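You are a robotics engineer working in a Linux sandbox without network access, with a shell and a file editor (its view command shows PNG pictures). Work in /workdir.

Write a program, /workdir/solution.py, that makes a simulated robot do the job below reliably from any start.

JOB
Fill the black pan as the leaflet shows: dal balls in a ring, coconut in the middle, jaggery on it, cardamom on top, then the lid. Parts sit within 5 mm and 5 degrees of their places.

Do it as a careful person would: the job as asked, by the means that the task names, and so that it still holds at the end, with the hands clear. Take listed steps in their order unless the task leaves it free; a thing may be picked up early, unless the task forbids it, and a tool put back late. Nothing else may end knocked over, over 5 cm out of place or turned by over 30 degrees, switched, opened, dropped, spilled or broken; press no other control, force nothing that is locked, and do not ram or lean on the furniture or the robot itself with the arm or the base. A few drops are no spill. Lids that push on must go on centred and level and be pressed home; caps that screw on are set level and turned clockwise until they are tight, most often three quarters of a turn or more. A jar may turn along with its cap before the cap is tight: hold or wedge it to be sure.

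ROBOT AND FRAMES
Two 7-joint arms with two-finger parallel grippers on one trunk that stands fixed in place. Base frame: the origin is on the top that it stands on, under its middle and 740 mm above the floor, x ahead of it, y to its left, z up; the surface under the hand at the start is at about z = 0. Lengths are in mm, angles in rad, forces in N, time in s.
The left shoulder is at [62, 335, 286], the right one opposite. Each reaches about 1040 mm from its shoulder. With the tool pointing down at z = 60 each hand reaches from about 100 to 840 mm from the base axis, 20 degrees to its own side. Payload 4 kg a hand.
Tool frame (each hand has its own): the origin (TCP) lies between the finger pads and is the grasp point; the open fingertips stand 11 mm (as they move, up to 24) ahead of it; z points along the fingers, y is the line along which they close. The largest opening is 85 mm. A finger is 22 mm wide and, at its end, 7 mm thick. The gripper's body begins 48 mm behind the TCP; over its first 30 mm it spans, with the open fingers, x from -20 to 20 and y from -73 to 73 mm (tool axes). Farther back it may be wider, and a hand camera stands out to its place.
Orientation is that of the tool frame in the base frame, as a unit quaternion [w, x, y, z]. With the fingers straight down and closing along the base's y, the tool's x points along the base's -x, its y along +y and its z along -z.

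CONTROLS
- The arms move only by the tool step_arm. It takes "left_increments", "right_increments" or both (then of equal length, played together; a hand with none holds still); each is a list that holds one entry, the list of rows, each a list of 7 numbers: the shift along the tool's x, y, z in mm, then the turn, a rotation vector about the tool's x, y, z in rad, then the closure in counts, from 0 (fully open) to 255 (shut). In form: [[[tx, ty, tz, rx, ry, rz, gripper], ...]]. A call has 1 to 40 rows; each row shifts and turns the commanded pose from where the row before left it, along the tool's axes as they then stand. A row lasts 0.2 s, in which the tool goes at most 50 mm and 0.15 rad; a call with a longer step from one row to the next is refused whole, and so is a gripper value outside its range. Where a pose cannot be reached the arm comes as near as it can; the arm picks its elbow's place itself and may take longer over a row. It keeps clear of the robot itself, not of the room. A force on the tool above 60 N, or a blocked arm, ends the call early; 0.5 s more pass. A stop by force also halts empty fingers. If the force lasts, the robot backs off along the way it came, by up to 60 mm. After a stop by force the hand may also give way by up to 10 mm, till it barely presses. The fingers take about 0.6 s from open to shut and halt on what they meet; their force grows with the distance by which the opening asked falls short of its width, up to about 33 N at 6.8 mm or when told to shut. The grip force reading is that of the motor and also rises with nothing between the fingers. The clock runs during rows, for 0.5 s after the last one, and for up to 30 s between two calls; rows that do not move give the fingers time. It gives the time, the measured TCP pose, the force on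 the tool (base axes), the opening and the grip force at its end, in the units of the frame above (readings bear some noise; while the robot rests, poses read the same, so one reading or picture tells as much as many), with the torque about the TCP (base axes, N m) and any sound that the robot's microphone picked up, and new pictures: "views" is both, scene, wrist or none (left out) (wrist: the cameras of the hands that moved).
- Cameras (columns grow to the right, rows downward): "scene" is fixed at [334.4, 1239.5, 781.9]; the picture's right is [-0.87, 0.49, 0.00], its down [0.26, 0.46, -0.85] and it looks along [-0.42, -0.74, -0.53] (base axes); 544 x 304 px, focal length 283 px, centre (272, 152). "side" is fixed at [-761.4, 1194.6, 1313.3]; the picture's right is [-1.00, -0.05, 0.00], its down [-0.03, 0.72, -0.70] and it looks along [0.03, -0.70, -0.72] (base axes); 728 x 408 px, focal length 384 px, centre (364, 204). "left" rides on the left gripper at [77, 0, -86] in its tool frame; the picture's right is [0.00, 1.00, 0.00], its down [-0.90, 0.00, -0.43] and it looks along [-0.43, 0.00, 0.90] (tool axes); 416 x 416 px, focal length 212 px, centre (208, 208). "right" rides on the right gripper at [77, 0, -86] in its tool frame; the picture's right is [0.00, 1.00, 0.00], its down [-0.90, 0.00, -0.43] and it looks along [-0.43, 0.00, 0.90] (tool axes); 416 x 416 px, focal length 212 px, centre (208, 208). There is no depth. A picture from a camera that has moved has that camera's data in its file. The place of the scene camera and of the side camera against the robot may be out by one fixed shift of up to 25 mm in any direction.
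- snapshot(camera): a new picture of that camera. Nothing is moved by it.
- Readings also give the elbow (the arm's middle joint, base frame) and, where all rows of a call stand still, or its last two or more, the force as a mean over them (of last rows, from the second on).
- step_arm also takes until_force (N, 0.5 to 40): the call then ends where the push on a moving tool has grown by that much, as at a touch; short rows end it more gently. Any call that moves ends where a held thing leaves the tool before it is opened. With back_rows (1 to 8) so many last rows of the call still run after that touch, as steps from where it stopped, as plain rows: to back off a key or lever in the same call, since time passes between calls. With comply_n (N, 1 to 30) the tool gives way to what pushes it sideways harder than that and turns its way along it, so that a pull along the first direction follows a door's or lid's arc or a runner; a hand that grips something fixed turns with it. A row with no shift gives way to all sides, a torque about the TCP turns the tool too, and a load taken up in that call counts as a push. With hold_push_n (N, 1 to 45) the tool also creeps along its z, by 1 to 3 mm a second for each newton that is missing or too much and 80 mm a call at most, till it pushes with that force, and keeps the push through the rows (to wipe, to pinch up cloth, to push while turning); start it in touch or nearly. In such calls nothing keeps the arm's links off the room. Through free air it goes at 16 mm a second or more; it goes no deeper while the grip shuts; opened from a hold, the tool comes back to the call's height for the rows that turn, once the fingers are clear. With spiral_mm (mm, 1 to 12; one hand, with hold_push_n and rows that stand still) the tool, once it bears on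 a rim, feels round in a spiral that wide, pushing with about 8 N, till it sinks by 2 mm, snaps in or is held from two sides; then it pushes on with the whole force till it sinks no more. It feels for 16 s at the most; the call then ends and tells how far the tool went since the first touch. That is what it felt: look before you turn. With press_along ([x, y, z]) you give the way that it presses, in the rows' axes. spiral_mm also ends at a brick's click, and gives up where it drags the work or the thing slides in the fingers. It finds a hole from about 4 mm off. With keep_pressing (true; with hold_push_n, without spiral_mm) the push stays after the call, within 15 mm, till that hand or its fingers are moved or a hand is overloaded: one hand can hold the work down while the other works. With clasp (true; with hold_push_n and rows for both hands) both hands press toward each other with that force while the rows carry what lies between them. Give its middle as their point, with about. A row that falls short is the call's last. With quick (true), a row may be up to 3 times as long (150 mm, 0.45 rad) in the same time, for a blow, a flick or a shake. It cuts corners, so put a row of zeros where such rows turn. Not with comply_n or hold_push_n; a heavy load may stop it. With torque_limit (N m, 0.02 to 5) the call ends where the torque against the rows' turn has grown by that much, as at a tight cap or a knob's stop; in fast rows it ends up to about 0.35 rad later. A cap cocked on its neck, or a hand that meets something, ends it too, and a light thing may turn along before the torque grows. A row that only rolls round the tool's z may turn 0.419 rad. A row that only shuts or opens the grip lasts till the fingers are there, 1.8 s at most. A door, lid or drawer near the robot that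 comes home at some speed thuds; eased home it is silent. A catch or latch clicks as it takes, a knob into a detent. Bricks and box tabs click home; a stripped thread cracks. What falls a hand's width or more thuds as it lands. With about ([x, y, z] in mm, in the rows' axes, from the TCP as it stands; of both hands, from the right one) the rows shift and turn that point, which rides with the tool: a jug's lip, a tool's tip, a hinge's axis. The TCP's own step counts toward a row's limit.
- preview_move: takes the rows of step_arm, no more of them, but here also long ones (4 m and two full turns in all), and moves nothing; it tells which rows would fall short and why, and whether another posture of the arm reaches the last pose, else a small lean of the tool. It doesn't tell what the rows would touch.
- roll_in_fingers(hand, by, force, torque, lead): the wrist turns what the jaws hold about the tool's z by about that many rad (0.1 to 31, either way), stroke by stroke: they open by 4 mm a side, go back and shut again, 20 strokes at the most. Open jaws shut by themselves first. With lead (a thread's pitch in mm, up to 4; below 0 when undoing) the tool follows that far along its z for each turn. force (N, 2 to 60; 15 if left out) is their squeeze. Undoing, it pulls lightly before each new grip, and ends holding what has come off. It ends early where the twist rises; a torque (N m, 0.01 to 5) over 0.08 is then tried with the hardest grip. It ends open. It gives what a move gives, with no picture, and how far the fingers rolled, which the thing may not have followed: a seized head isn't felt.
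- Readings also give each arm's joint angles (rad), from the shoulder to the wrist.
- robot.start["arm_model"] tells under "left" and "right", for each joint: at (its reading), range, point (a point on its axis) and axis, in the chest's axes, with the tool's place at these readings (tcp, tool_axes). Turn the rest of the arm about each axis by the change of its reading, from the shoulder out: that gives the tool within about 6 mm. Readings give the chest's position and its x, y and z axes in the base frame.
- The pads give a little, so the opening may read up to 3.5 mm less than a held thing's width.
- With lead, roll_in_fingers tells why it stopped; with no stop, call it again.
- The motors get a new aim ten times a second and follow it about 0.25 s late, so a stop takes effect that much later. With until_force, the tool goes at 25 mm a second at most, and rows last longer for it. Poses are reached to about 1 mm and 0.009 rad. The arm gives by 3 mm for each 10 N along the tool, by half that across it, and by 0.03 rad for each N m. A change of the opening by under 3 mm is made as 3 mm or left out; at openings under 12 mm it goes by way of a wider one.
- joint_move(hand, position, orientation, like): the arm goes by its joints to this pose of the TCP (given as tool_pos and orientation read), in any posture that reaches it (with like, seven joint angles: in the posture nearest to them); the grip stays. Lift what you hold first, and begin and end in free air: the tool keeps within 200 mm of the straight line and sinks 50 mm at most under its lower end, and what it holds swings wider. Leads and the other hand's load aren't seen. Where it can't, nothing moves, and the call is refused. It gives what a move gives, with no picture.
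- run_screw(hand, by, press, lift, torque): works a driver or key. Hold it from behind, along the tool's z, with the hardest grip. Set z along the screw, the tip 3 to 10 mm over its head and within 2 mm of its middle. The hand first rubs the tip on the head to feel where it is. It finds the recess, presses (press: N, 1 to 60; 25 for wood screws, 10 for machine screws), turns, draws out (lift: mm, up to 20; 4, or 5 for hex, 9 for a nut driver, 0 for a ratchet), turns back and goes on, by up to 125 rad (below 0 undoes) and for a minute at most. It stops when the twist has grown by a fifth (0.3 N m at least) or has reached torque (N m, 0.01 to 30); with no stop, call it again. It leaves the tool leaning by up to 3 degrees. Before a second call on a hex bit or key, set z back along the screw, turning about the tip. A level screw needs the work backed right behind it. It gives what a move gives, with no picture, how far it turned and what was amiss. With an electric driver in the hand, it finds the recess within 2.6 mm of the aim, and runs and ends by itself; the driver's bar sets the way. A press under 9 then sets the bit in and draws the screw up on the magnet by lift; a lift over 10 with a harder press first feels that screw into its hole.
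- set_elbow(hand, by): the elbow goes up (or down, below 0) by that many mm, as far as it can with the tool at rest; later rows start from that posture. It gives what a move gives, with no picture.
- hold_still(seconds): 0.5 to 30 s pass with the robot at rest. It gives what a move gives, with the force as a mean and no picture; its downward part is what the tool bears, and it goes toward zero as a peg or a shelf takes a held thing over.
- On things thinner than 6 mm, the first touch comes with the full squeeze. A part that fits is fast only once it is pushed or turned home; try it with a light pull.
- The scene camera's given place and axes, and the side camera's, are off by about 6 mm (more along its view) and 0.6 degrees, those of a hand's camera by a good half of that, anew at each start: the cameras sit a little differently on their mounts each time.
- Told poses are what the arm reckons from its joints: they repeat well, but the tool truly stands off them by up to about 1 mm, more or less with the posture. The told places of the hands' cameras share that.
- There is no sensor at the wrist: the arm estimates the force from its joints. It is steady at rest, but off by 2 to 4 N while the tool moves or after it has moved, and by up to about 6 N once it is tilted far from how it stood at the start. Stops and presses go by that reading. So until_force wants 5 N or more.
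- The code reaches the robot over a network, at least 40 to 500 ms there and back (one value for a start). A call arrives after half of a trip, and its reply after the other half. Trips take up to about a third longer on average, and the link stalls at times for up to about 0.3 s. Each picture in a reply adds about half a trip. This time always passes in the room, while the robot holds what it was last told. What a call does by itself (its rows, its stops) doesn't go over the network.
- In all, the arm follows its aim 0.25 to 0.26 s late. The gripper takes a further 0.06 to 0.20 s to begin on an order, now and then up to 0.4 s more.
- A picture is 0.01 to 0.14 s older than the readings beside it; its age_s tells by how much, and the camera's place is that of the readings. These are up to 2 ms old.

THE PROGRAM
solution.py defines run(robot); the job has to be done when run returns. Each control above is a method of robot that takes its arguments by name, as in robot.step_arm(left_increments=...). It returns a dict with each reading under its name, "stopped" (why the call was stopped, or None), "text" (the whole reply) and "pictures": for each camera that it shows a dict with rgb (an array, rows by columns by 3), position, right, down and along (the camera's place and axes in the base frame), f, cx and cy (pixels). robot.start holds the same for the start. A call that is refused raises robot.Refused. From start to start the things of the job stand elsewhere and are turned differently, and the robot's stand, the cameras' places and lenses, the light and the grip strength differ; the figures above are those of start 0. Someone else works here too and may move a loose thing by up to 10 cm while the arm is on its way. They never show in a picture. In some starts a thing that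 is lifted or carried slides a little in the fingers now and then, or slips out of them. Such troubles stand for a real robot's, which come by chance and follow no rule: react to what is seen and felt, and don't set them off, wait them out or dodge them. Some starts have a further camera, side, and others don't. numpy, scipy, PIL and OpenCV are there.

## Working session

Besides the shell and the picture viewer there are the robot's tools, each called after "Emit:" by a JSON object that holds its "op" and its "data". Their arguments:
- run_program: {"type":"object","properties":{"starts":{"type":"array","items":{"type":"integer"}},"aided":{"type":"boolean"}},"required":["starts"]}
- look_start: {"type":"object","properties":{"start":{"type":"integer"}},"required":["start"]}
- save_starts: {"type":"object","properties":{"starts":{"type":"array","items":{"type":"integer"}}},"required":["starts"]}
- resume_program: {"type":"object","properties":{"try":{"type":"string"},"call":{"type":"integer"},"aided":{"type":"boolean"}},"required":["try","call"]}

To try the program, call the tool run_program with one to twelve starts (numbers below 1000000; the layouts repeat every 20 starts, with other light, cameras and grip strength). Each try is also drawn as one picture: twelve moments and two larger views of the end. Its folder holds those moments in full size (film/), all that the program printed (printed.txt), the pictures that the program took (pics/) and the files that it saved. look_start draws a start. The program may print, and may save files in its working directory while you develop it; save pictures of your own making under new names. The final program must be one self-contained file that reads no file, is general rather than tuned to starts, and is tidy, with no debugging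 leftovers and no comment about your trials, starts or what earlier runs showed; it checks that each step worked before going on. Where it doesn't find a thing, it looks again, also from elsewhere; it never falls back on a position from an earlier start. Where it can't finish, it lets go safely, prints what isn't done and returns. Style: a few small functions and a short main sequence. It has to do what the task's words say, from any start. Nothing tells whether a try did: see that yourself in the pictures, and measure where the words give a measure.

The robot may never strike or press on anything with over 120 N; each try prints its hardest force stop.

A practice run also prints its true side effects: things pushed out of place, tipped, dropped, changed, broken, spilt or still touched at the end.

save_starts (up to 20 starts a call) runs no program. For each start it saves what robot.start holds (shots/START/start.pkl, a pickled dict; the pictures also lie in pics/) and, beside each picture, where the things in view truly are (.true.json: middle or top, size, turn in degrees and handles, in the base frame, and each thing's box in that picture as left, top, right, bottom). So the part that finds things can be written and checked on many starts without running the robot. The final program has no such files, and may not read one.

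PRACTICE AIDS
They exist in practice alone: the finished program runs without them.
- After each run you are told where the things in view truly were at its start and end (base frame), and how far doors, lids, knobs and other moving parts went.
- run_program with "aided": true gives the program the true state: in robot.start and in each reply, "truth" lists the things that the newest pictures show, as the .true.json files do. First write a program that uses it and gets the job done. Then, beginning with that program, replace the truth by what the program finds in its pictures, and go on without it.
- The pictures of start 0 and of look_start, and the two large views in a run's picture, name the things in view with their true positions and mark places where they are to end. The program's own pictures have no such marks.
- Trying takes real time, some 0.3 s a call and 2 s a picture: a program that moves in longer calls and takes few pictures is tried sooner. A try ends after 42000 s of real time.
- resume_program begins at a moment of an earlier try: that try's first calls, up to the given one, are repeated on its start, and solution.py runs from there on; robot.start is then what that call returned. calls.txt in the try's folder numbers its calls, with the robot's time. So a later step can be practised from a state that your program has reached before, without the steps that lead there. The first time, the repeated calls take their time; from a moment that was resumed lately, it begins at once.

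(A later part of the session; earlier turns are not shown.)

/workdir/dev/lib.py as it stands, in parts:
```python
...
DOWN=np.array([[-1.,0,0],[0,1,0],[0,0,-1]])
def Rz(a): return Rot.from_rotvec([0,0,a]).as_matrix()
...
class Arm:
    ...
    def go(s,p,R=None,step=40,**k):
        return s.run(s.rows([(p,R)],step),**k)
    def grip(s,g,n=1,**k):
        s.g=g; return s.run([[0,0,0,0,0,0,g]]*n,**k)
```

```bash
cd /workdir; cat > dev/leaf2.py <<'E'
import pickle,cv2,numpy as np,sys
from scipy.optimize import least_squares
from scipy.spatial.transform import Rotation as Rot
P=pickle.load(open('runs/003_start5/leaf.pkl','rb'))
def ray(p,uv):
    uv=np.atleast_2d(uv)
    d=((uv[:,:1]-p['cx'])*p['right']+(uv[:,1:]-p['cy'])*p['down'])/p['f']+p['along']
    return d/np.linalg.norm(d,axis=1,keepdims=True)
sift=cv2.SIFT_create(contrastThreshold=0.01)
K=[sift.detectAndCompute(cv2.resize(cv2.cvtColor(p['rgb'],cv2.COLOR_RGB2GRAY),None,fx=2,fy=2),None) for p in P]
M=[];pts=[]
for i in range(len(P)):
  for j in range(i):
    m=cv2.BFMatcher().knnMatch(K[i][1],K[j][1],k=2)
    for a,b in m:
        if a.distance<0.55*b.distance:
            u=np.array(K[i][0][a.queryIdx].pt)/2; v=np.array(K[j][0][a.trainIdx].pt)/2
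            if np.linalg.norm(u-v)<8: continue
            d1=ray(P[i],u)[0]; d2=ray(P[j],v)[0]
            t=np.linalg.lstsq(np.c_[d1,-d2],P[j]['position']-P[i]['position'],rcond=None)[0]
            X1=P[i]['position']+t[0]*d1; X2=P[j]['position']+t[1]*d2
            if np.linalg.norm(X1-X2)<2 and abs(X1[0]-541-0.577*X1[2])<12: pts.append((X1+X2)/2); M.append([i,j,*u,*v])
pts=np.array(pts); M=np.array(M); print(len(pts))
f=least_squares(lambda a:pts[:,0]-a[0]-a[1]*pts[:,2]-a[2]*(pts[:,1]+88),[550,.5,0],loss='cauchy');print(f.x,np.median(abs(f.fun)),np.degrees(np.arctan(f.x[1])))
a=f.x; n=np.array([-1,a[2],a[1]]);n/=np.linalg.norm(n); c=np.array([a[0]+a[1]*133,-88,133])
ex=np.cross([0,0,1],n); ex/=np.linalg.norm(ex); ey=np.cross(ex,n) ; print(ex,ey)
# bundle: per-picture small pose corrections, plus k1,f
C0=np.array([np.c_[p['right'],p['down'],p['along']] for p in P]); O0=np.array([p['position'] for p in P])
I=M[:,0].astype(int);J=M[:,1].astype(int)
def cams(x):
    y=x[5:].reshape(-1,6); return C0@Rot.from_rotvec(x[2:5]).as_matrix()@Rot.from_rotvec(y[:,:3]).as_matrix(),O0+y[:,3:]
def hit(x,I,uv):
    C,O=cams(x); q=(uv-208)/(212*(1+x[0])); q=q*(1+x[1]*(q**2).sum(1,keepdims=True))
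    d=np.einsum('nij,nj->ni',C[I],np.c_[q,np.ones(len(q))]); t=((c-O[I])@n)/(d@n); X=O[I]+t[:,None]*d-c
    return np.c_[X@ex,X@ey]
sel=np.random.default_rng(0).permutation(len(M))[:4000]
def res(x):
    y=x[5:].reshape(-1,6)
    return np.r_[((hit(x,I[sel],M[sel,2:4])-hit(x,J[sel],M[sel,4:6]))/0.3).ravel(),y[:,:3].ravel()/0.001,y[:,3:].ravel()/0.4]
f=least_squares(res,np.zeros(5+6*len(P)),loss='cauchy',x_scale='jac',max_nfev=25);x=f.x;print(x[:5],np.median(abs(f.fun[:8000]))*.3)
C,O=cams(x)
S=5
gx,gy=np.meshgrid(np.arange(-220*S,220*S)/S,np.arange(-160*S,160*S)/S)
X=c+gx[...,None]*ex+gy[...,None]*ey
acc=0;W=0;out=[]
for k,p in enumerate(P):
    v=(X-O[k])@C[k]; q=v[...,:2]/np.maximum(v[...,2:],1); q0=q.copy()
    for _ in range(4): q=q0/(1+x[1]*np.minimum((q**2).sum(-1,keepdims=True),3))
    uv=(q*212*(1+x[0])+208-0.25).astype(np.float32)
    im=cv2.remap(p['rgb'].astype(np.float32),uv[...,0],uv[...,1],cv2.INTER_LANCZOS4)
    m=np.ones((416,416),np.uint8); m[345:]=0; m[235:,:140]=0; m[235:,270:]=0; m[[0,-1]]=0; m[:,[0,-1]]=0
    w=np.minimum(cv2.distanceTransform(m,cv2.DIST_L2,3)/25,1)
    w=cv2.remap(w,uv[...,0],uv[...,1],cv2.INTER_LINEAR)*(100/np.maximum(v[...,2],50))**6*(v[...,2]>20)
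    acc=acc+im*w[...,None];W=W+w
im=acc/(W[...,None]+1e-9)
cv2.imwrite('v/mosaic.png',np.clip(im[...,::-1]*1.2,0,255).astype(np.uint8))
E
python3 dev/leaf2.py
```

```text
5312
[5.48366759e+02 5.73724964e-01 6.45242039e-03] 1.6574814087233274 29.843969429600303
[-0.00645229 -0.99997918  0.        ] [-0.4976216   0.00321086 -0.86738829]
[ 0.00262743 -0.00029013 -0.00113212  0.0029601  -0.00477487] 0.11615144351641504
```

View /workdir/v/mosaic.png

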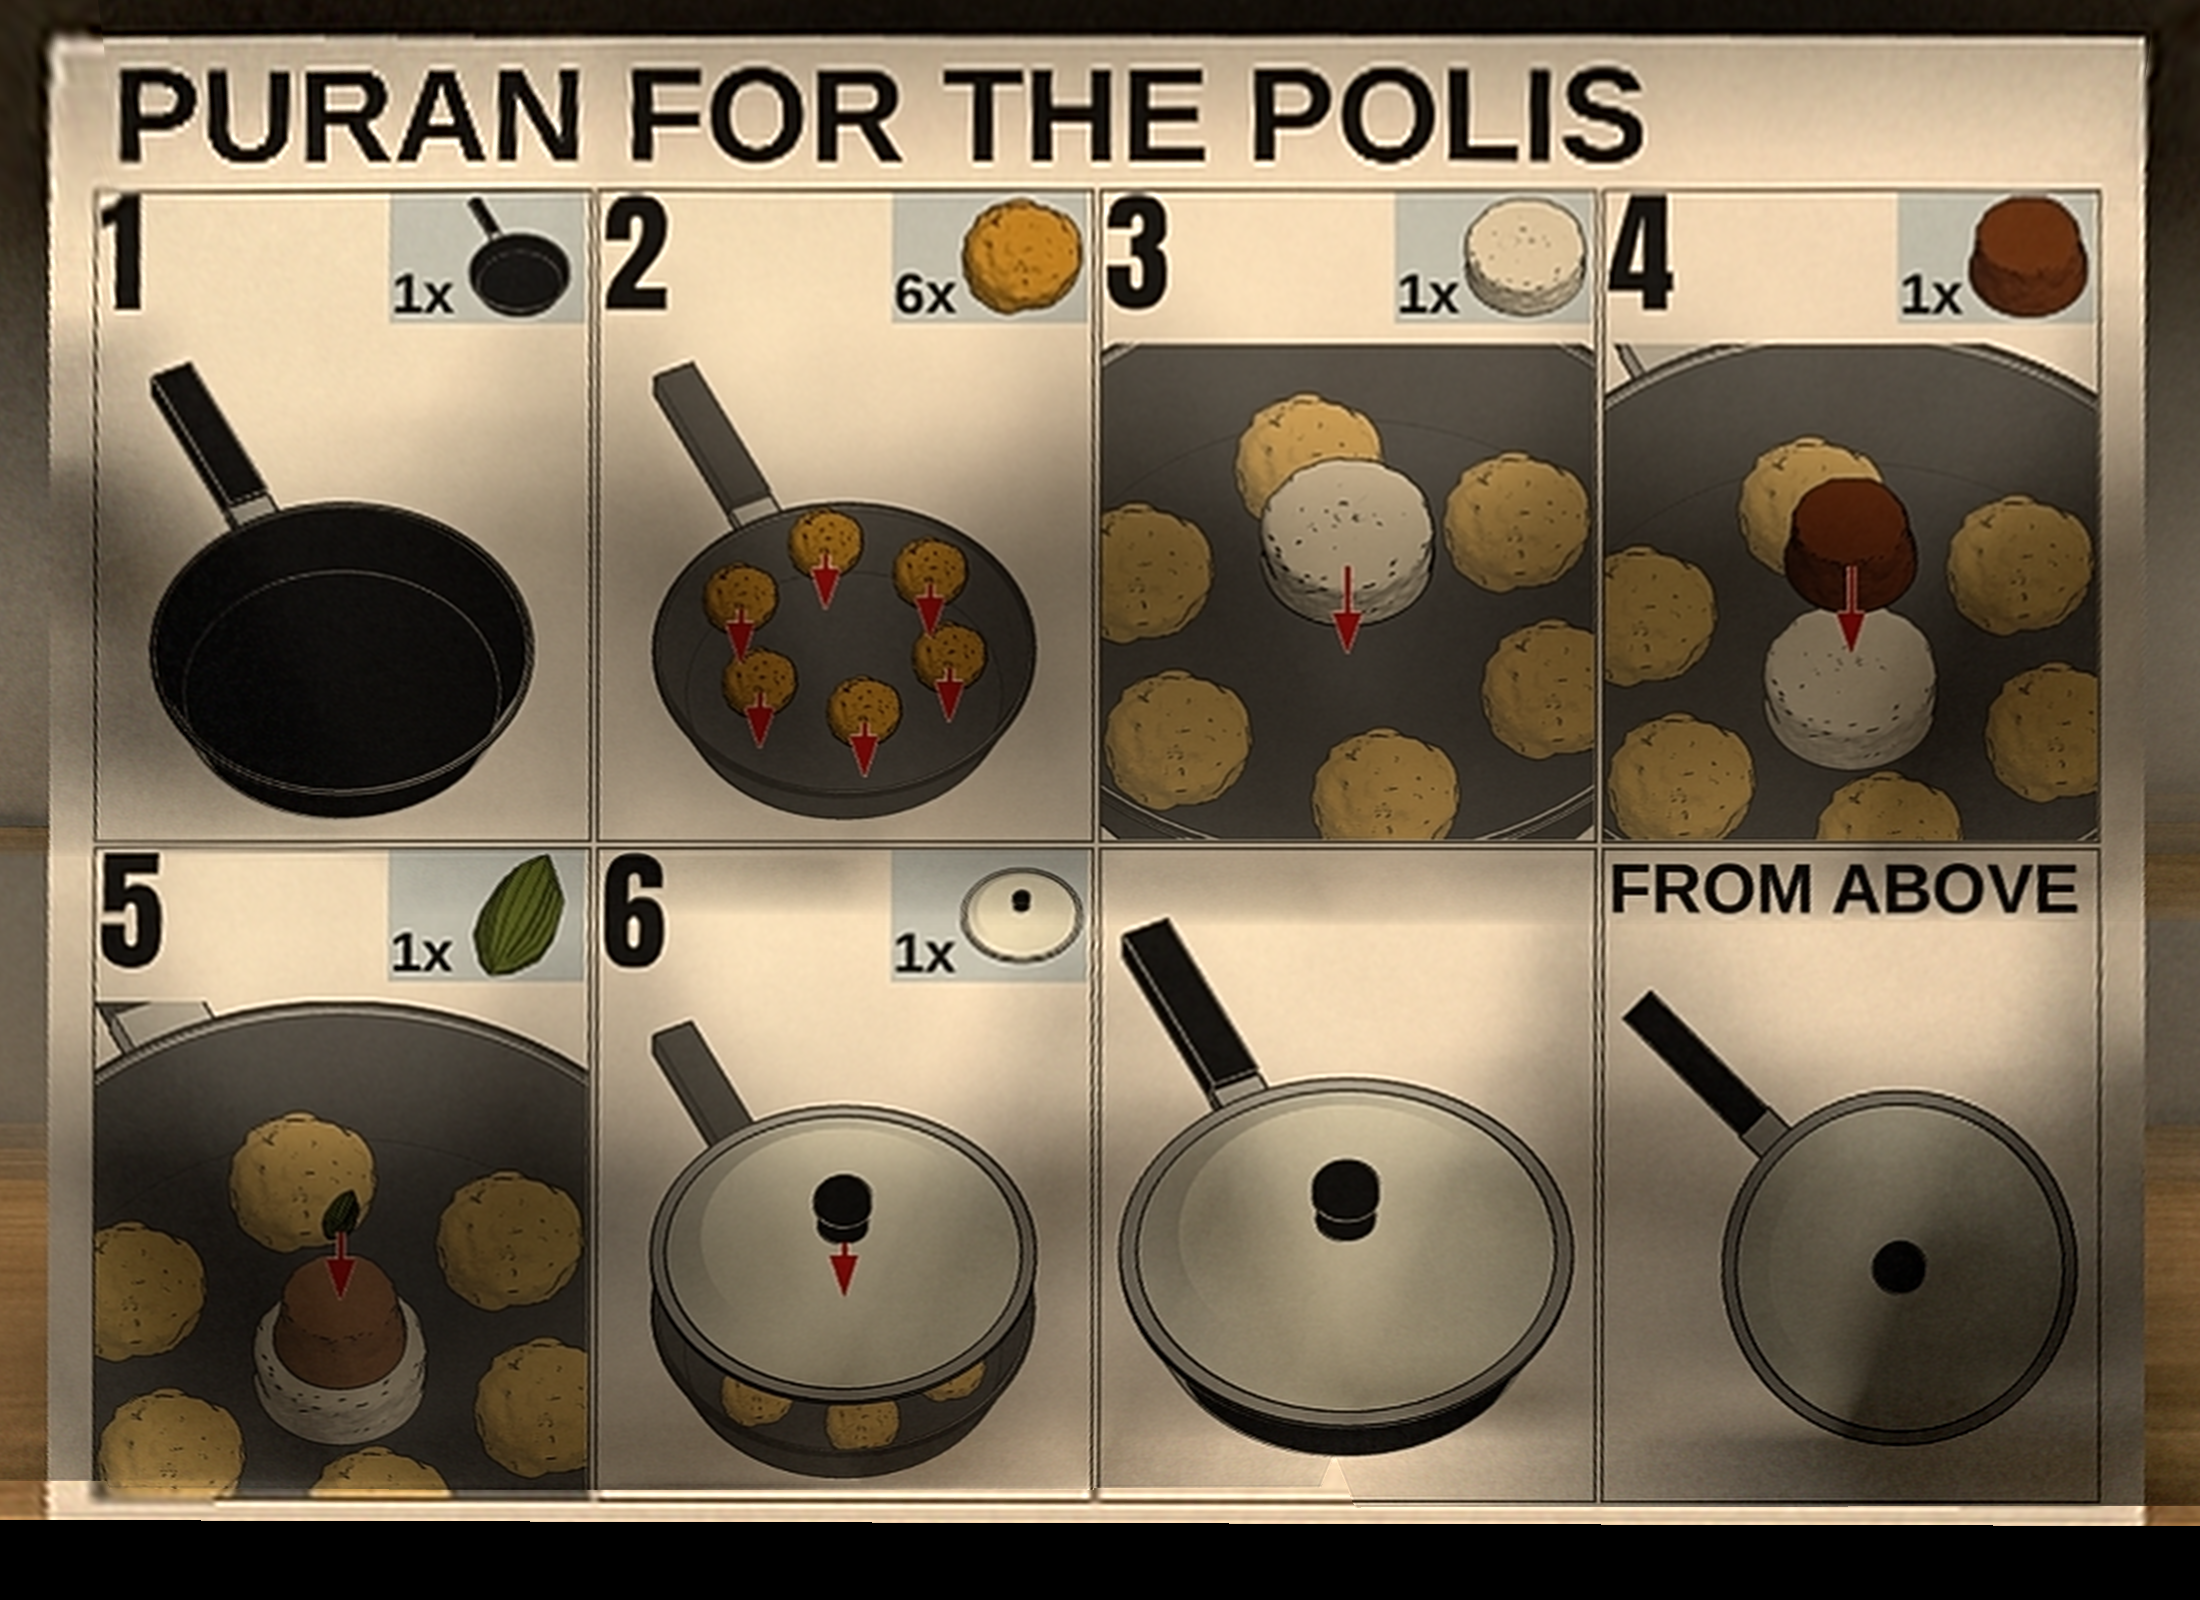

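Emit:
{"op": "save_starts", "data": {"starts": [20,21,22,23,24,25,26,27,28,29,30,31,32,33,34,35,36,37,38,39]}}

```text
shots/20: start.pkl, pics/000_scene.true.json, pics/000_right.true.json, pics/000_left.true.json, pics/000_side.true.json
shots/21: start.pkl, pics/000_scene.true.json, pics/000_right.true.json, pics/000_left.true.json, pics/000_side.true.json
shots/22: start.pkl, pics/000_scene.true.json, pics/000_right.true.json, pics/000_left.true.json, pics/000_side.true.json
shots/23: start.pkl, pics/000_scene.true.json, pics/000_right.true.json, pics/000_left.true.json, pics/000_side.true.json
shots/24: start.pkl, pics/000_scene.true.json, pics/000_right.true.json, pics/000_left.true.json, pics/000_side.true.json
shots/25: start.pkl, pics/000_scene.true.json, pics/000_right.true.json, pics/000_left.true.json, pics/000_side.true.json
shots/26: start.pkl, pics/000_scene.true.json, pics/000_right.true.json, pics/000_left.true.json, pics/000_side.true.json
shots/27: start.pkl, pics/000_scene.true.json, pics/000_right.true.json, pics/000_left.true.json, pics/000_side.true.json
shots/28: start.pkl, pics/000_scene.true.json, pics/000_right.true.json, pics/000_left.true.json, pics/000_side.true.json
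shots/29: start.pkl, pics/000_scene.true.json, pics/000_right.true.json, pics/000_left.true.json, pics/000_side.true.json
shots/30: start.pkl, pics/000_scene.true.json, pics/000_right.true.json, pics/000_left.true.json, pics/000_side.true.json
shots/31: start.pkl, pics/000_scene.true.json, pics/000_right.true.json, pics/000_left.true.json, pics/000_side.true.json
shots/32: start.pkl, pics/000_scene.true.json, pics/000_right.true.json, pics/000_left.true.json, pics/000_side.true.json
shots/33: start.pkl, pics/000_scene.true.json, pics/000_right.true.json, pics/000_left.true.json, pics/000_side.true.json
shots/34: start.pkl, pics/000_scene.true.json, pics/000_right.true.json, pics/000_left.true.json, pics/000_side.true.json
shots/35: start.pkl, pics/000_scene.true.json, pics/000_right.true.json, pics/000_left.true.json, pics/000_side.true.json
shots/36: start.pkl, pics/000_scene.true.json, pics/000_right.true.json, pics/000_left.true.json, pics/000_side.true.json
shots/37: start.pkl, pics/000_scene.true.json, pics/000_right.true.json, pics/000_left.true.json, pics/000_side.true.json
shots/38: start.pkl, pics/000_scene.true.json, pics/000_right.true.json, pics/000_left.true.json, pics/000_side.true.json
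shots/39: start.pkl, pics/000_scene.true.json, pics/000_right.true.json, pics/000_left.true.json, pics/000_side.true.json
```

```bash
cd /workdir; cat > dev/b.py <<'E'
import pickle,json,glob,numpy as np,cv2
for i in range(20):
  for k in (i,i+20):
    T={}
    for f in glob.glob(f'shots/{k}/pics/*.true.json'):
        for t in json.load(open(f))['things']: T[t['name']]=t
    c=T.get('large cardamom',{}); print(k,T['black puran pan']['centre'],T['ingredient tray']['centre'],c.get('centre'),c.get('yaw'),c.get('tilt'),c.get('foot_top_z'),end=' | ')
  print()
im=cv2.imread('v/mosaic.png').astype(float)
b,g,r=cv2.split(im)
m=((r>2.5*g)&(r>90)&(r>2.5*b)).astype(np.uint8)
n,l,st,ce=cv2.connectedComponentsWithStats(cv2.morphologyEx(m,cv2.MORPH_OPEN,np.ones((7,7))))
P=np.array([ce[i] for i in range(1,n) if 600<ce[i][0]<1090 and 500<ce[i][1]<800 and st[i,4]>200]);print(P)
c=P.mean(0);d=(P-c)*[1,-1]
for s in (0.755,0.766,0.777): print(s,np.hypot(d[:,0],d[:,1]/s).round(1),np.degrees(np.arctan2(d[:,1]/s,d[:,0])).round(1))
cv2.imwrite('v/t.png',np.hstack([cv2.resize(im[330:850,620:1080]*1.5,None,fx=2,fy=2,interpolation=cv2.INTER_CUBIC),np.vstack([cv2.resize(im[1150:1280,280:410]*2.2,None,fx=4,fy=4,interpolation=cv2.INTER_CUBIC),cv2.resize(im[850:980,455:585],None,fx=4,fy=4,interpolation=cv2.INTER_CUBIC)])]).clip(0,255).astype(np.uint8))
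E
python3 dev/b.py
```

```text
0 [403.0, 67.0, 25.0] [346.0, -261.0, 9.0] [269.0, -332.0, 8.0] 67.0 0 [4.0, 13.0] | 20 [403.0, 67.0, 25.0] [346.0, -261.0, 9.0] [269.0, -332.0, 8.0] 67.0 0 [4.0, 13.0] | 
1 [405.0, 175.0, 25.0] [358.0, -160.0, 9.0] [475.0, -248.0, 16.0] 98.0 0 [12.0, 21.0] | 21 [405.0, 175.0, 25.0] [358.0, -160.0, 9.0] [475.0, -248.0, 16.0] 98.0 0 [12.0, 21.0] | 
2 [402.0, 64.0, 25.0] [358.0, -260.0, 9.0] [334.0, -381.0, 8.0] 141.0 0 [4.0, 13.0] | 22 [402.0, 63.0, 25.0] [358.0, -260.0, 9.0] [334.0, -381.0, 8.0] 141.0 0 [4.0, 13.0] | 
3 [403.0, 67.0, 25.0] [356.0, -262.0, 9.0] [318.0, -393.0, 8.0] -108.0 0 [4.0, 13.0] | 23 [403.0, 67.0, 25.0] [356.0, -262.0, 9.0] [318.0, -393.0, 8.0] -108.0 0 [4.0, 13.0] | 
4 [358.0, 113.0, 25.0] [300.0, -215.0, 9.0] [324.0, -372.0, 9.0] 2.0 49 [-2.0, 20.0] | 24 [358.0, 113.0, 25.0] [300.0, -215.0, 9.0] [324.0, -372.0, 9.0] 2.0 49 [-2.0, 20.0] | 
5 [408.0, 79.0, 25.0] [356.0, -271.0, 9.0] [286.0, -313.0, 8.0] -144.0 0 [4.0, 13.0] | 25 [408.0, 79.0, 25.0] [356.0, -271.0, 9.0] [286.0, -313.0, 8.0] -144.0 0 [4.0, 13.0] | 
6 [403.0, 85.0, 25.0] [349.0, -262.0, 9.0] [333.0, -385.0, 8.0] 137.0 0 [4.0, 13.0] | 26 [403.0, 85.0, 25.0] [349.0, -262.0, 9.0] [333.0, -385.0, 8.0] 137.0 0 [4.0, 13.0] | 
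7 [403.0, 100.0, 25.0] [358.0, -260.0, 9.0] [304.0, -389.0, 8.0] 127.0 0 [4.0, 13.0] | 27 [403.0, 100.0, 25.0] [358.0, -260.0, 9.0] [304.0, -389.0, 8.0] 127.0 0 [4.0, 13.0] | 
8 [411.0, 118.0, 25.0] [359.0, -223.0, 9.0] [288.0, -303.0, 8.0] -110.0 0 [4.0, 13.0] | 28 [411.0, 118.0, 25.0] [359.0, -223.0, 9.0] [288.0, -303.0, 8.0] -110.0 0 [4.0, 13.0] | 
9 [407.0, 41.0, 25.0] [349.0, -318.0, 9.0] [357.0, -446.0, 8.0] 86.0 0 [4.0, 13.0] | 29 [407.0, 41.0, 25.0] [349.0, -318.0, 9.0] [357.0, -446.0, 8.0] 86.0 0 [4.0, 13.0] | 
10 [411.0, 124.0, 25.0] [358.0, -210.0, 9.0] [267.0, -347.0, 8.0] -90.0 114 [2.0, 13.0] | 30 [411.0, 124.0, 25.0] [358.0, -210.0, 9.0] None None None None | 
11 [356.0, 151.0, 25.0] [299.0, -206.0, 9.0] [400.0, -322.0, 8.0] 94.0 0 [4.0, 13.0] | 31 [356.0, 151.0, 25.0] [299.0, -206.0, 9.0] [400.0, -322.0, 8.0] 94.0 0 [4.0, 13.0] | 
12 [360.0, 151.0, 25.0] [297.0, -204.0, 9.0] [313.0, -330.0, 8.0] 10.0 0 [4.0, 13.0] | 32 [360.0, 151.0, 25.0] [297.0, -204.0, 9.0] [313.0, -330.0, 8.0] 10.0 0 [4.0, 13.0] | 
13 [408.0, -7.0, 25.0] [358.0, -360.0, 9.0] [249.0, -525.0, 4.0] 100.0 180 [0.0, 9.0] | 33 [408.0, -7.0, 25.0] [358.0, -360.0, 9.0] [249.0, -525.0, 4.0] 100.0 180 [0.0, 9.0] | 
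14 [410.0, 65.0, 25.0] [358.0, -260.0, 9.0] [335.0, -422.0, 4.0] 112.0 114 [-2.0, 9.0] | 34 [410.0, 65.0, 25.0] [358.0, -260.0, 9.0] [335.0, -422.0, 4.0] 112.0 114 [-2.0, 9.0] | 
15 [404.0, 90.0, 25.0] [358.0, -260.0, 9.0] [341.0, -385.0, 8.0] 83.0 0 [4.0, 13.0] | 35 [404.0, 90.0, 25.0] [358.0, -260.0, 9.0] [341.0, -385.0, 8.0] 83.0 0 [4.0, 13.0] | 
16 [338.0, 203.0, 25.0] [308.0, -160.0, 9.0] [251.0, -321.0, 4.0] 73.0 114 [-2.0, 9.0] | 36 [338.0, 203.0, 25.0] [308.0, -160.0, 9.0] [251.0, -321.0, 4.0] 73.0 114 [-2.0, 9.0] | 
17 [402.0, 123.0, 25.0] [358.0, -210.0, 9.0] None None None None | 37 [402.0, 123.0, 25.0] [358.0, -210.0, 9.0] [273.0, -250.0, 8.0] -100.0 0 [4.0, 13.0] | 
18 [409.0, 74.0, 25.0] [358.0, -260.0, 9.0] [414.0, -397.0, 9.0] 164.0 22 [2.0, 17.0] | 38 [409.0, 74.0, 25.0] [358.0, -260.0, 9.0] [414.0, -397.0, 9.0] 164.0 22 [2.0, 17.0] | 
19 [403.0, 85.0, 25.0] [357.0, -252.0, 9.0] [452.0, -374.0, 8.0] -176.0 0 [4.0, 13.0] | 39 [403.0, 85.0, 25.0] [357.0, -252.0, 9.0] [452.0, -374.0, 8.0] -176.0 0 [4.0, 13.0] | 
[[825.33729216 580.71496437]
 [863.61082474 747.73969072]]
0.755 [112.3 112.3] [ 99.8 -80.2]
0.766 [110.7 110.7] [100. -80.]
0.777 [109.2 109.2] [100.1 -79.9]
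```

View /workdir/v/t.png

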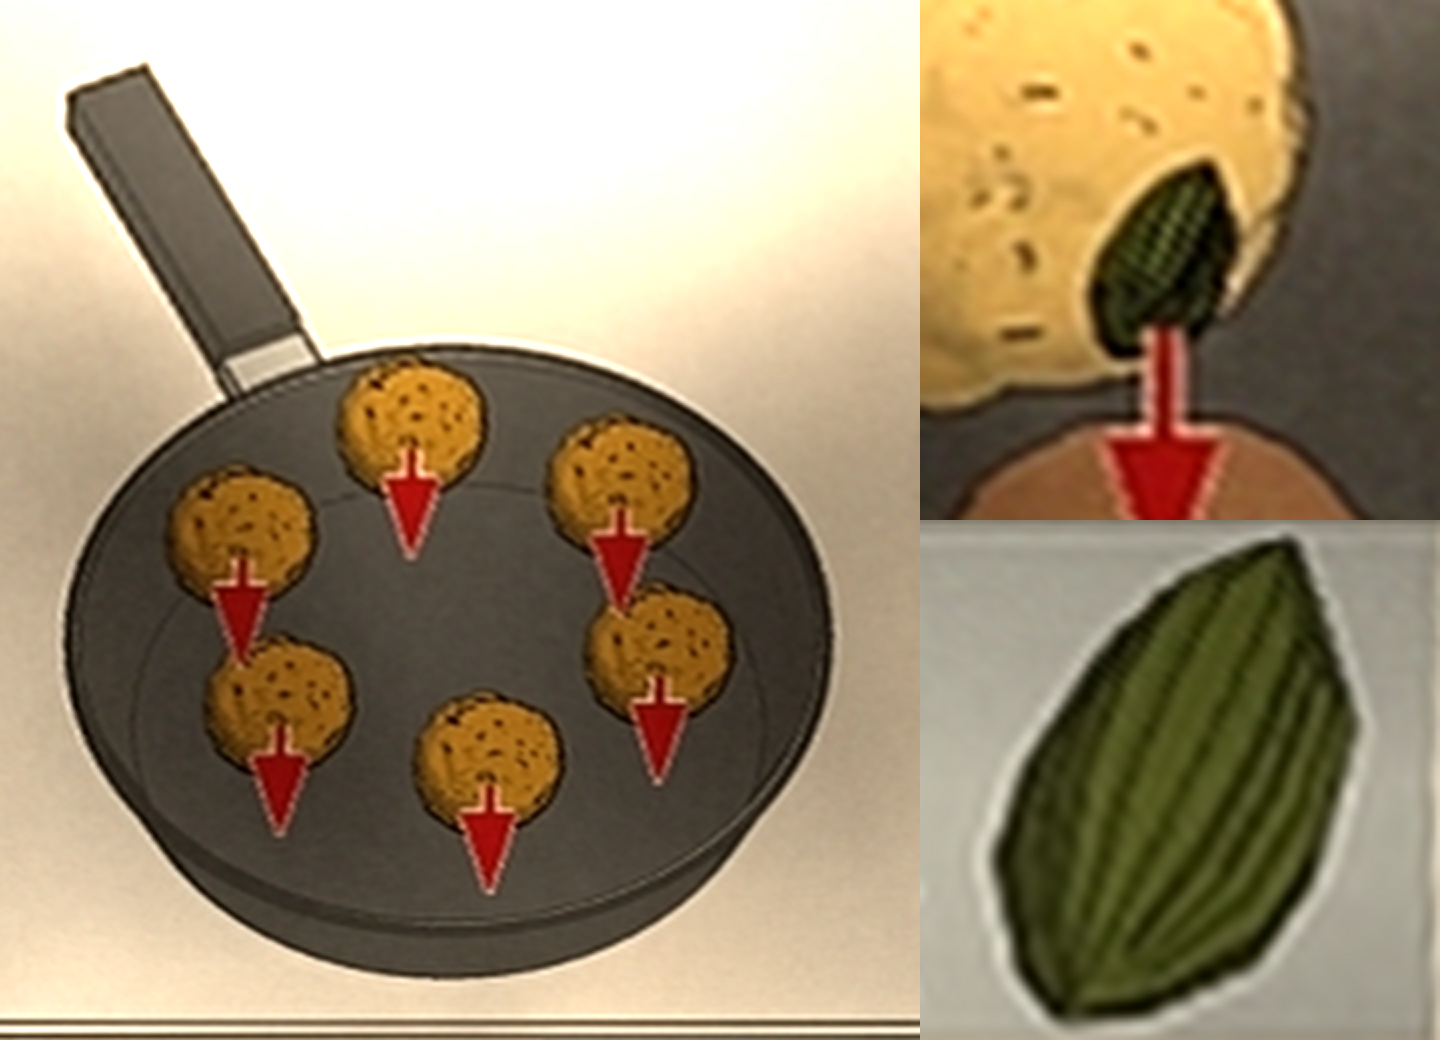

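```bash
cd /workdir; cat dev/lib.py > solution.py; cat >> solution.py <<'E'
def ori(a): return Rz(np.radians(a))@DOWN
def run(robot):
    L=Arm(robot,'left'); A=Arm(robot,'right')
    TT=robot.start['truth']
    T={t['name']:t for t in TT}
    balls=[t for t in TT if t['name']=='dal ball']
    L.go([350,400,350],ori(30))
    for g in (30,60,90,100,110,120,130,150,180,210,230,240,255,0):
        A.grip(g); print('free',g,A.w,A.gf)
    def test(c,z,gs,ang=-10):
        A.g=40
        A.go([c[0],c[1],100],ori(ang),views='wrist')
        A.go([c[0],c[1],z],ori(ang),step=20,views='wrist')
        for g in gs:
            A.grip(g); print('  ',g,A.w,A.gf,A.F)
        r=A.go([c[0],c[1],z+40],ori(ang),step=20,views='wrist')
        print([ (t['name'],t['centre'],t['tilt']) for t in r['truth'] if np.hypot(t['centre'][0]-c[0],t['centre'][1]-c[1])<20])
        A.go([c[0],c[1],z],ori(ang),step=20)
        A.grip(40); A.go([c[0],c[1],100],ori(ang))
    print('ball'); test(balls[2]['centre'],30,(110,120,130,140,150,160,255))
    print('coconut'); test(T['coconut cake']['centre'],27,(80,90,100,110,120,130,255))
    print('jaggery'); test(T['jaggery block']['centre'],28,(120,130,140,150,160,170,255))
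    c=T['large cardamom']
    A.g=170
    A.go([c['centre'][0],c['centre'][1],100],ori(c['yaw']-90),views='wrist')
    A.go([c['centre'][0],c['centre'][1],50],ori(c['yaw']-90),views='wrist')
    A.go([c['centre'][0],c['centre'][1],29.5],ori(c['yaw']-90),step=10,views='wrist')
    for g in (210,220,230,240,255):
        A.grip(g); print('  ',g,A.w,A.gf,A.F)
    r=A.go(A.p+[0,0,40],None,step=20,views='wrist');print([t for t in r['truth'] if 'card' in t['name']])
    A.go([c['centre'][0],c['centre'][1],29.5],None,step=10)
    A.grip(200); A.go(A.p+[0,0,100])
    A.g=0
    p=np.array(T['black puran pan']['centre'])+[-35,-35,0]
    A.go([p[0]+60,p[1],160],ori(0),views='wrist')
    A.go([p[0]+60,p[1],100],ori(0),views='wrist')
    A.go([p[0],p[1],100],ori(0),views='wrist')
    for g in (0,120,240):
        A.g=g; A.go([p[0],p[1],40],ori(0))
        r=A.go([p[0],p[1],5],ori(0),step=2,until_force=6); print('touch',g,A.w,A.p,A.F); A.go([p[0],p[1],50],ori(0))
    A.go([p[0],p[1],200],ori(0))
    A.go([380,-260,250],ori(0),views='wrist')
    c=T['glass lid']['centre']
    L.go([c[0]+40,c[1],200],ori(30),views='wrist')
    L.go([c[0],c[1],130],ori(30),views='wrist')
    L.go([c[0],c[1],67],ori(30),step=15,views='wrist')
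    L.grip(255); print('knob',L.w,L.gf)
    r=L.go([c[0],c[1],150],ori(30),step=15,views='both'); print([t for t in r['truth'] if 'lid' in t['name']],L.F)
    L.go([c[0],c[1],67],ori(30),step=15); L.grip(0); L.go([c[0],c[1],200],ori(30))
E
cat > dev/sheet.py <<'E'
import sys,glob,cv2,numpy as np,os
def sheet(fs,out='v/s.png',n=4,sc=1.0,gam=1.0):
    ims=[]
    for f in fs:
        im=cv2.imread(f); im=cv2.resize(im,(int(416*sc),int(416*sc)),interpolation=cv2.INTER_AREA if sc<1 else cv2.INTER_CUBIC)
        im=(255*(im/255)**gam).astype(np.uint8)
        cv2.putText(im,os.path.basename(f)[:-4],(5,int(410*sc)),0,0.5,(0,255,255),1); ims.append(im)
    while len(ims)%n: ims.append(ims[0]*0)
    cv2.imwrite(out,np.vstack([np.hstack(ims[k:k+n]) for k in range(0,len(ims),n)]))
if __name__=='__main__':
    d=glob.glob(f'runs/{sys.argv[1]}_*')[0]
    fs=[f for f in sorted(glob.glob(d+'/pics/*.png')) if ('left' in f or 'right' in f) and '000_' not in f]
    a,b=int(sys.argv[2]),int(sys.argv[3]); print(len(fs))
    sheet(fs[a:b],n=int(sys.argv[4]) if len(sys.argv)>4 else 4,sc=float(sys.argv[5]) if len(sys.argv)>5 else 1)
E
```

```text
(no output)
```

Emit:
{"op": "run_program", "data": {"starts": [0], "aided": true}}

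```text
start 0: the program ran to its end; ended at 127 s after 88 calls; force stops 0; side effects: puran dal2 broken; puran coconut broken; puran jaggery broken; picture: runs/005_start0/film.png
truly, at the start (base frame, mm): black puran pan middle [403.0, 67.0, 25.0], turned -90.0 degrees; dal ball middle [274.0, -159.0, 21.0], turned 88.0 degrees; dal ball middle [272.0, -234.0, 21.0], turned 138.0 degrees; dal ball middle [349.0, -161.0, 21.0], turned -172.0 degrees; dal ball middle [347.0, -236.0, 21.0], turned -122.0 degrees; dal ball middle [424.0, -164.0, 21.0], turned -72.0 degrees; dal ball middle [422.0, -239.0, 21.0], turned -22.0 degrees; coconut cake middle [408.0, -339.0, 14.0], turned 88.0 degrees; jaggery block middle [322.0, -313.0, 15.0], turned 88.0 degrees; large cardamom middle [269.0, -332.0, 8.0], turned 67.0 degrees; glass lid middle [357.0, 322.0, 34.0], turned -90.0 degrees; ingredient tray middle [346.0, -261.0, 9.0], turned -92.0 degrees; puran leaflet middle [644.0, -96.0, 133.0], turned -90.0 degrees; orange t-shirt middle [378.0, -568.0, 36.0], its own corners (two of the hem, then the upper outer ends) [[373.0, -489.0, 5.0], [381.0, -561.0, 5.0], [279.0, -617.0, 5.0], [454.0, -513.0, 5.0]], the middle of its top edge [355.0, -652.0, 9.0], 21% lying open; washing basket middle [368.0, -565.0, 40.0], turned -180.0 degrees
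truly, at the end (base frame, mm): black puran pan middle [403.0, 67.0, 25.0], turned -90.0 degrees; dal ball middle [274.0, -159.0, 21.0], turned 88.0 degrees; dal ball middle [272.0, -234.0, 21.0], turned 138.0 degrees; dal ball middle [349.0, -160.0, 21.0], turned -172.0 degrees; dal ball middle [347.0, -236.0, 21.0], turned -122.0 degrees; dal ball middle [424.0, -164.0, 21.0], turned -72.0 degrees; dal ball middle [422.0, -239.0, 21.0], turned -22.0 degrees; coconut cake middle [408.0, -338.0, 14.0], turned 88.0 degrees; jaggery block middle [322.0, -313.0, 15.0], turned 89.0 degrees; large cardamom middle [269.0, -332.0, 8.0], turned 67.0 degrees; glass lid middle [359.0, 323.0, 34.0], turned -89.0 degrees; ingredient tray middle [346.0, -261.0, 9.0], turned -92.0 degrees; red napkin middle [393.0, 579.0, 15.0], its own corners [[360.0, 550.0, 1.0], [303.0, 609.0, 7.0], [362.0, 640.0, 3.0], [485.0, 483.0, 1.0]], 33% lying open; puran leaflet middle [644.0, -96.0, 133.0], turned -90.0 degrees; orange t-shirt middle [378.0, -568.0, 36.0], its own corners (two of the hem, then the upper outer ends) [[373.0, -489.0, 5.0], [381.0, -561.0, 5.0], [279.0, -617.0, 5.0], [454.0, -513.0, 5.0]], the middle of its top edge [355.0, -652.0, 9.0], 21% lying open; washing basket middle [368.0, -565.0, 40.0], turned -180.0 degrees
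free 30 75.2 0.0
free 60 65.1 0.0
free 90 55.2 0.1
free 100 52.5 0.0
free 110 48.3 0.1
free 120 45.1 0.0
free 130 42.4 0.1
free 150 35.3 0.1
free 180 25.2 0.0
free 210 15.1 0.1
free 230 8.8 0.0
free 240 4.8 0.1
free 255 0.0 26.4
free 0 85.3 0.1
ball
   110 48.3 0.2 [0.  0.3 0.6]
   120 45.1 0.0 [0.1 0.2 0.5]
   130 43.7 4.2 [-0.1  0.2  1.5]
   140 42.4 11.0 [0.  0.4 0.6]
   150 39.9 17.4 [-0.4  0.1  3.3]
   160 36.8 15.7 [-0.4 -0.1  3.1]
   255 33.6 27.8 [-0.4  0.   3.9]
[('dal ball', [348.0, -161.0, 57.0], 0)]
coconut
   80 58.0 0.0 [ 0.2  0.4 -1. ]
   90 55.2 0.1 [ 0.2  0.6 -1.1]
   100 52.5 0.6 [ 0.3  0.3 -0.9]
   110 48.3 3.3 [0.  0.7 1.2]
   120 46.4 5.8 [0.1 0.8 0.5]
   130 44.3 8.6 [-0.1  0.7  2. ]
   255 36.3 27.4 [0.2 0.  3.4]
[('coconut cake', [407.0, -339.0, 50.0], 1)]
jaggery
   120 45.1 0.0 [1.2 0.6 0.5]
   130 42.0 0.1 [1.2 0.7 0.5]
   140 39.3 3.2 [1.3 0.4 0.8]
   150 38.0 10.7 [1.3 0.5 0.8]
   160 35.9 15.3 [1.6 0.5 0.9]
   170 33.2 22.8 [1.4 0.6 0.9]
   255 30.4 31.5 [1.4 0.3 0.6]
[('jaggery block', [322.0, -312.0, 55.0], 1)]
   210 15.1 0.1 [0.3 1.4 1.2]
   220 11.1 0.1 [0.3 1.4 1.2]
   230 7.6 0.1 [0.4 1.3 1. ]
   240 5.7 0.1 [0.2 1.3 1.1]
   255 0.0 26.2 [0.4 2.5 1.3]
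[{'name': 'large cardamom', 'centre': [269.0, -332.0, 8.0], 'size': [9.0, 21.0, 8.0], 'yaw': 67.0, 'tilt': 0, 'foot_top_z': [4.0, 13.0]}]
STOP stopped in row 16 (right hand): the force on the tool changed by as much as was asked; the commanded pose now lies on the row's line, as far along as the tool got
touch 0 85.3 [369.   31.9  15.7] [-0.2  0.8  0.9]
STOP stopped in row 10 (right hand): the force on the tool changed by as much as was asked; the commanded pose now lies on the row's line, as far along as the tool got
touch 120 45.1 [367.3  32.9  26.5] [ 0.5 -0.8  1. ]
STOP stopped in row 8 (right hand): the force on the tool changed by as much as was asked; the commanded pose now lies on the row's line, as far along as the tool got
touch 240 4.4 [367.7  32.7  29. ] [0.2 0.7 1.1]
knob 35.7 32.6
[{'name': 'glass lid', 'centre': [358.0, 322.0, 117.0], 'size': [242.0, 242.0, 67.0], 'yaw': -90.0, 'tilt': 0, 'foot_top_z': [83.0, 150.0]}] [-0.9  2.1 -4.7]
```

```bash
cd /workdir; python3 dev/sheet.py 005 0 16
```

```text
21
```

View /workdir/v/s.png

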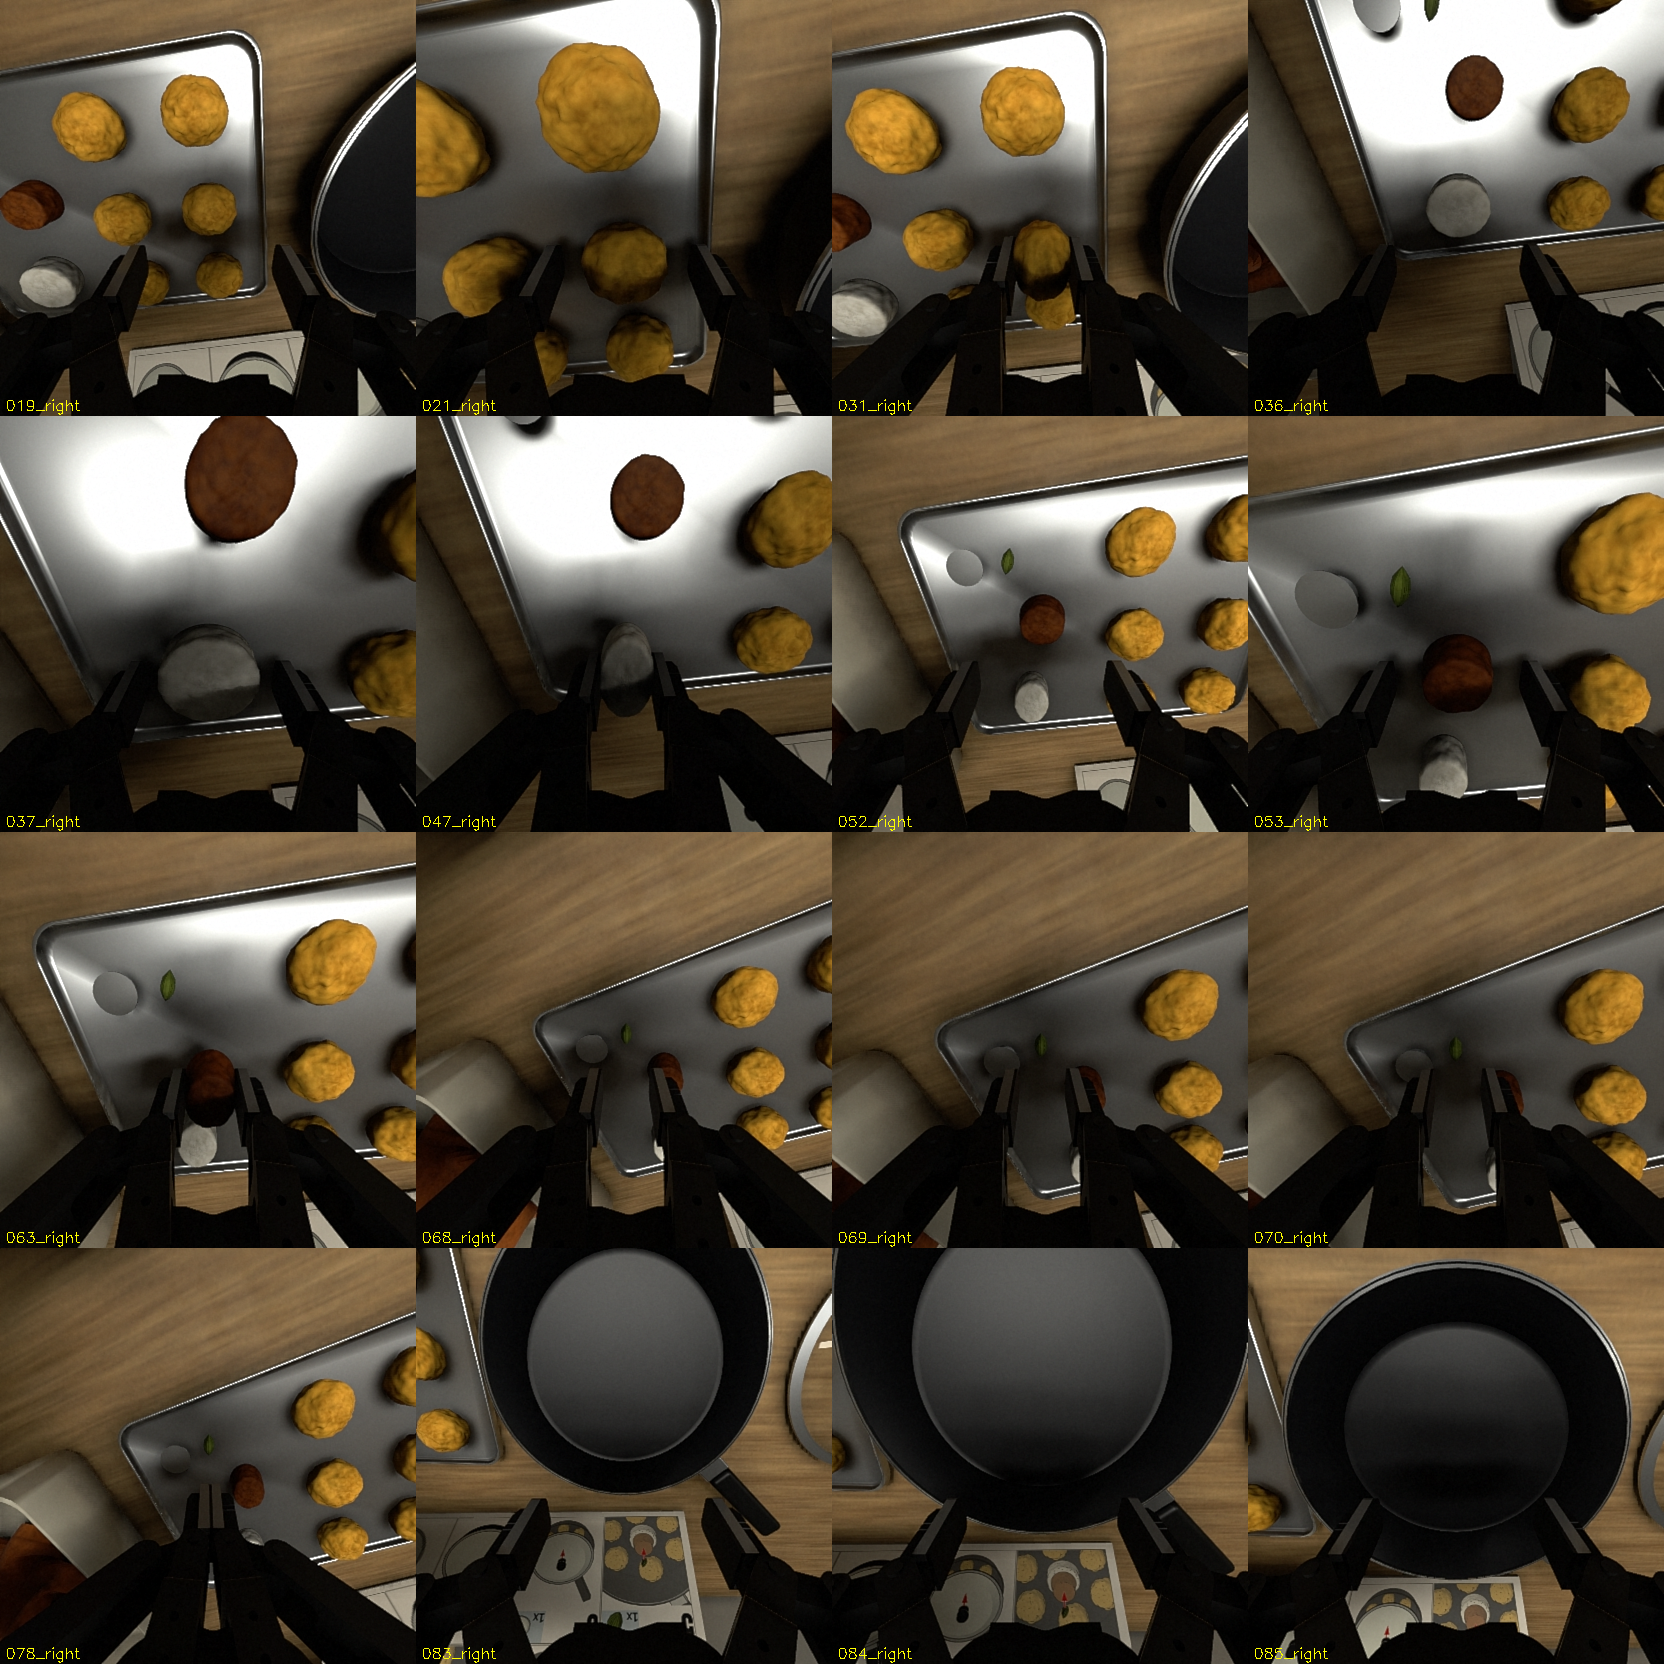

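```bash
cd /workdir; python3 dev/sheet.py 005 16 21 3; cat > dev/c.py <<'E'
import pickle,numpy as np
from scipy.spatial.transform import Rotation as Rot
s=pickle.load(open('shots/0/start.pkl','rb'));m=s['arm_model']['right']
P=np.array(m['point']);A=np.array(m['axis'])
for q in (2.53,2.45,2.4,0.035,0.3,0.5):
    w=P[3]+Rot.from_rotvec(A[3]*(q-m['at'][3])).apply(P[5]-P[3]);print(q,np.linalg.norm(w-[60,-330,0]))
print(np.linalg.norm(P[5]-m['tcp']))
E
python3 dev/c.py; cat runs/005_start0/pics/070_right.json
```

```text
21
2.53 235.19278563088181
2.45 260.1432074988471
2.4 275.828479619721
0.035 735.0372115464359
0.3 725.7345105012329
0.5 710.4614809326561
309.50008077543373
{"position": [202.0, -301.7, 154.1], "right": [0.3868, 0.9221, -0.0045], "down": [0.8385, -0.3497, 0.4179], "along": [0.3839, -0.1654, -0.9085], "f": 212.0, "cx": 208.0, "cy": 208.0, "age_s": 0.041}
```

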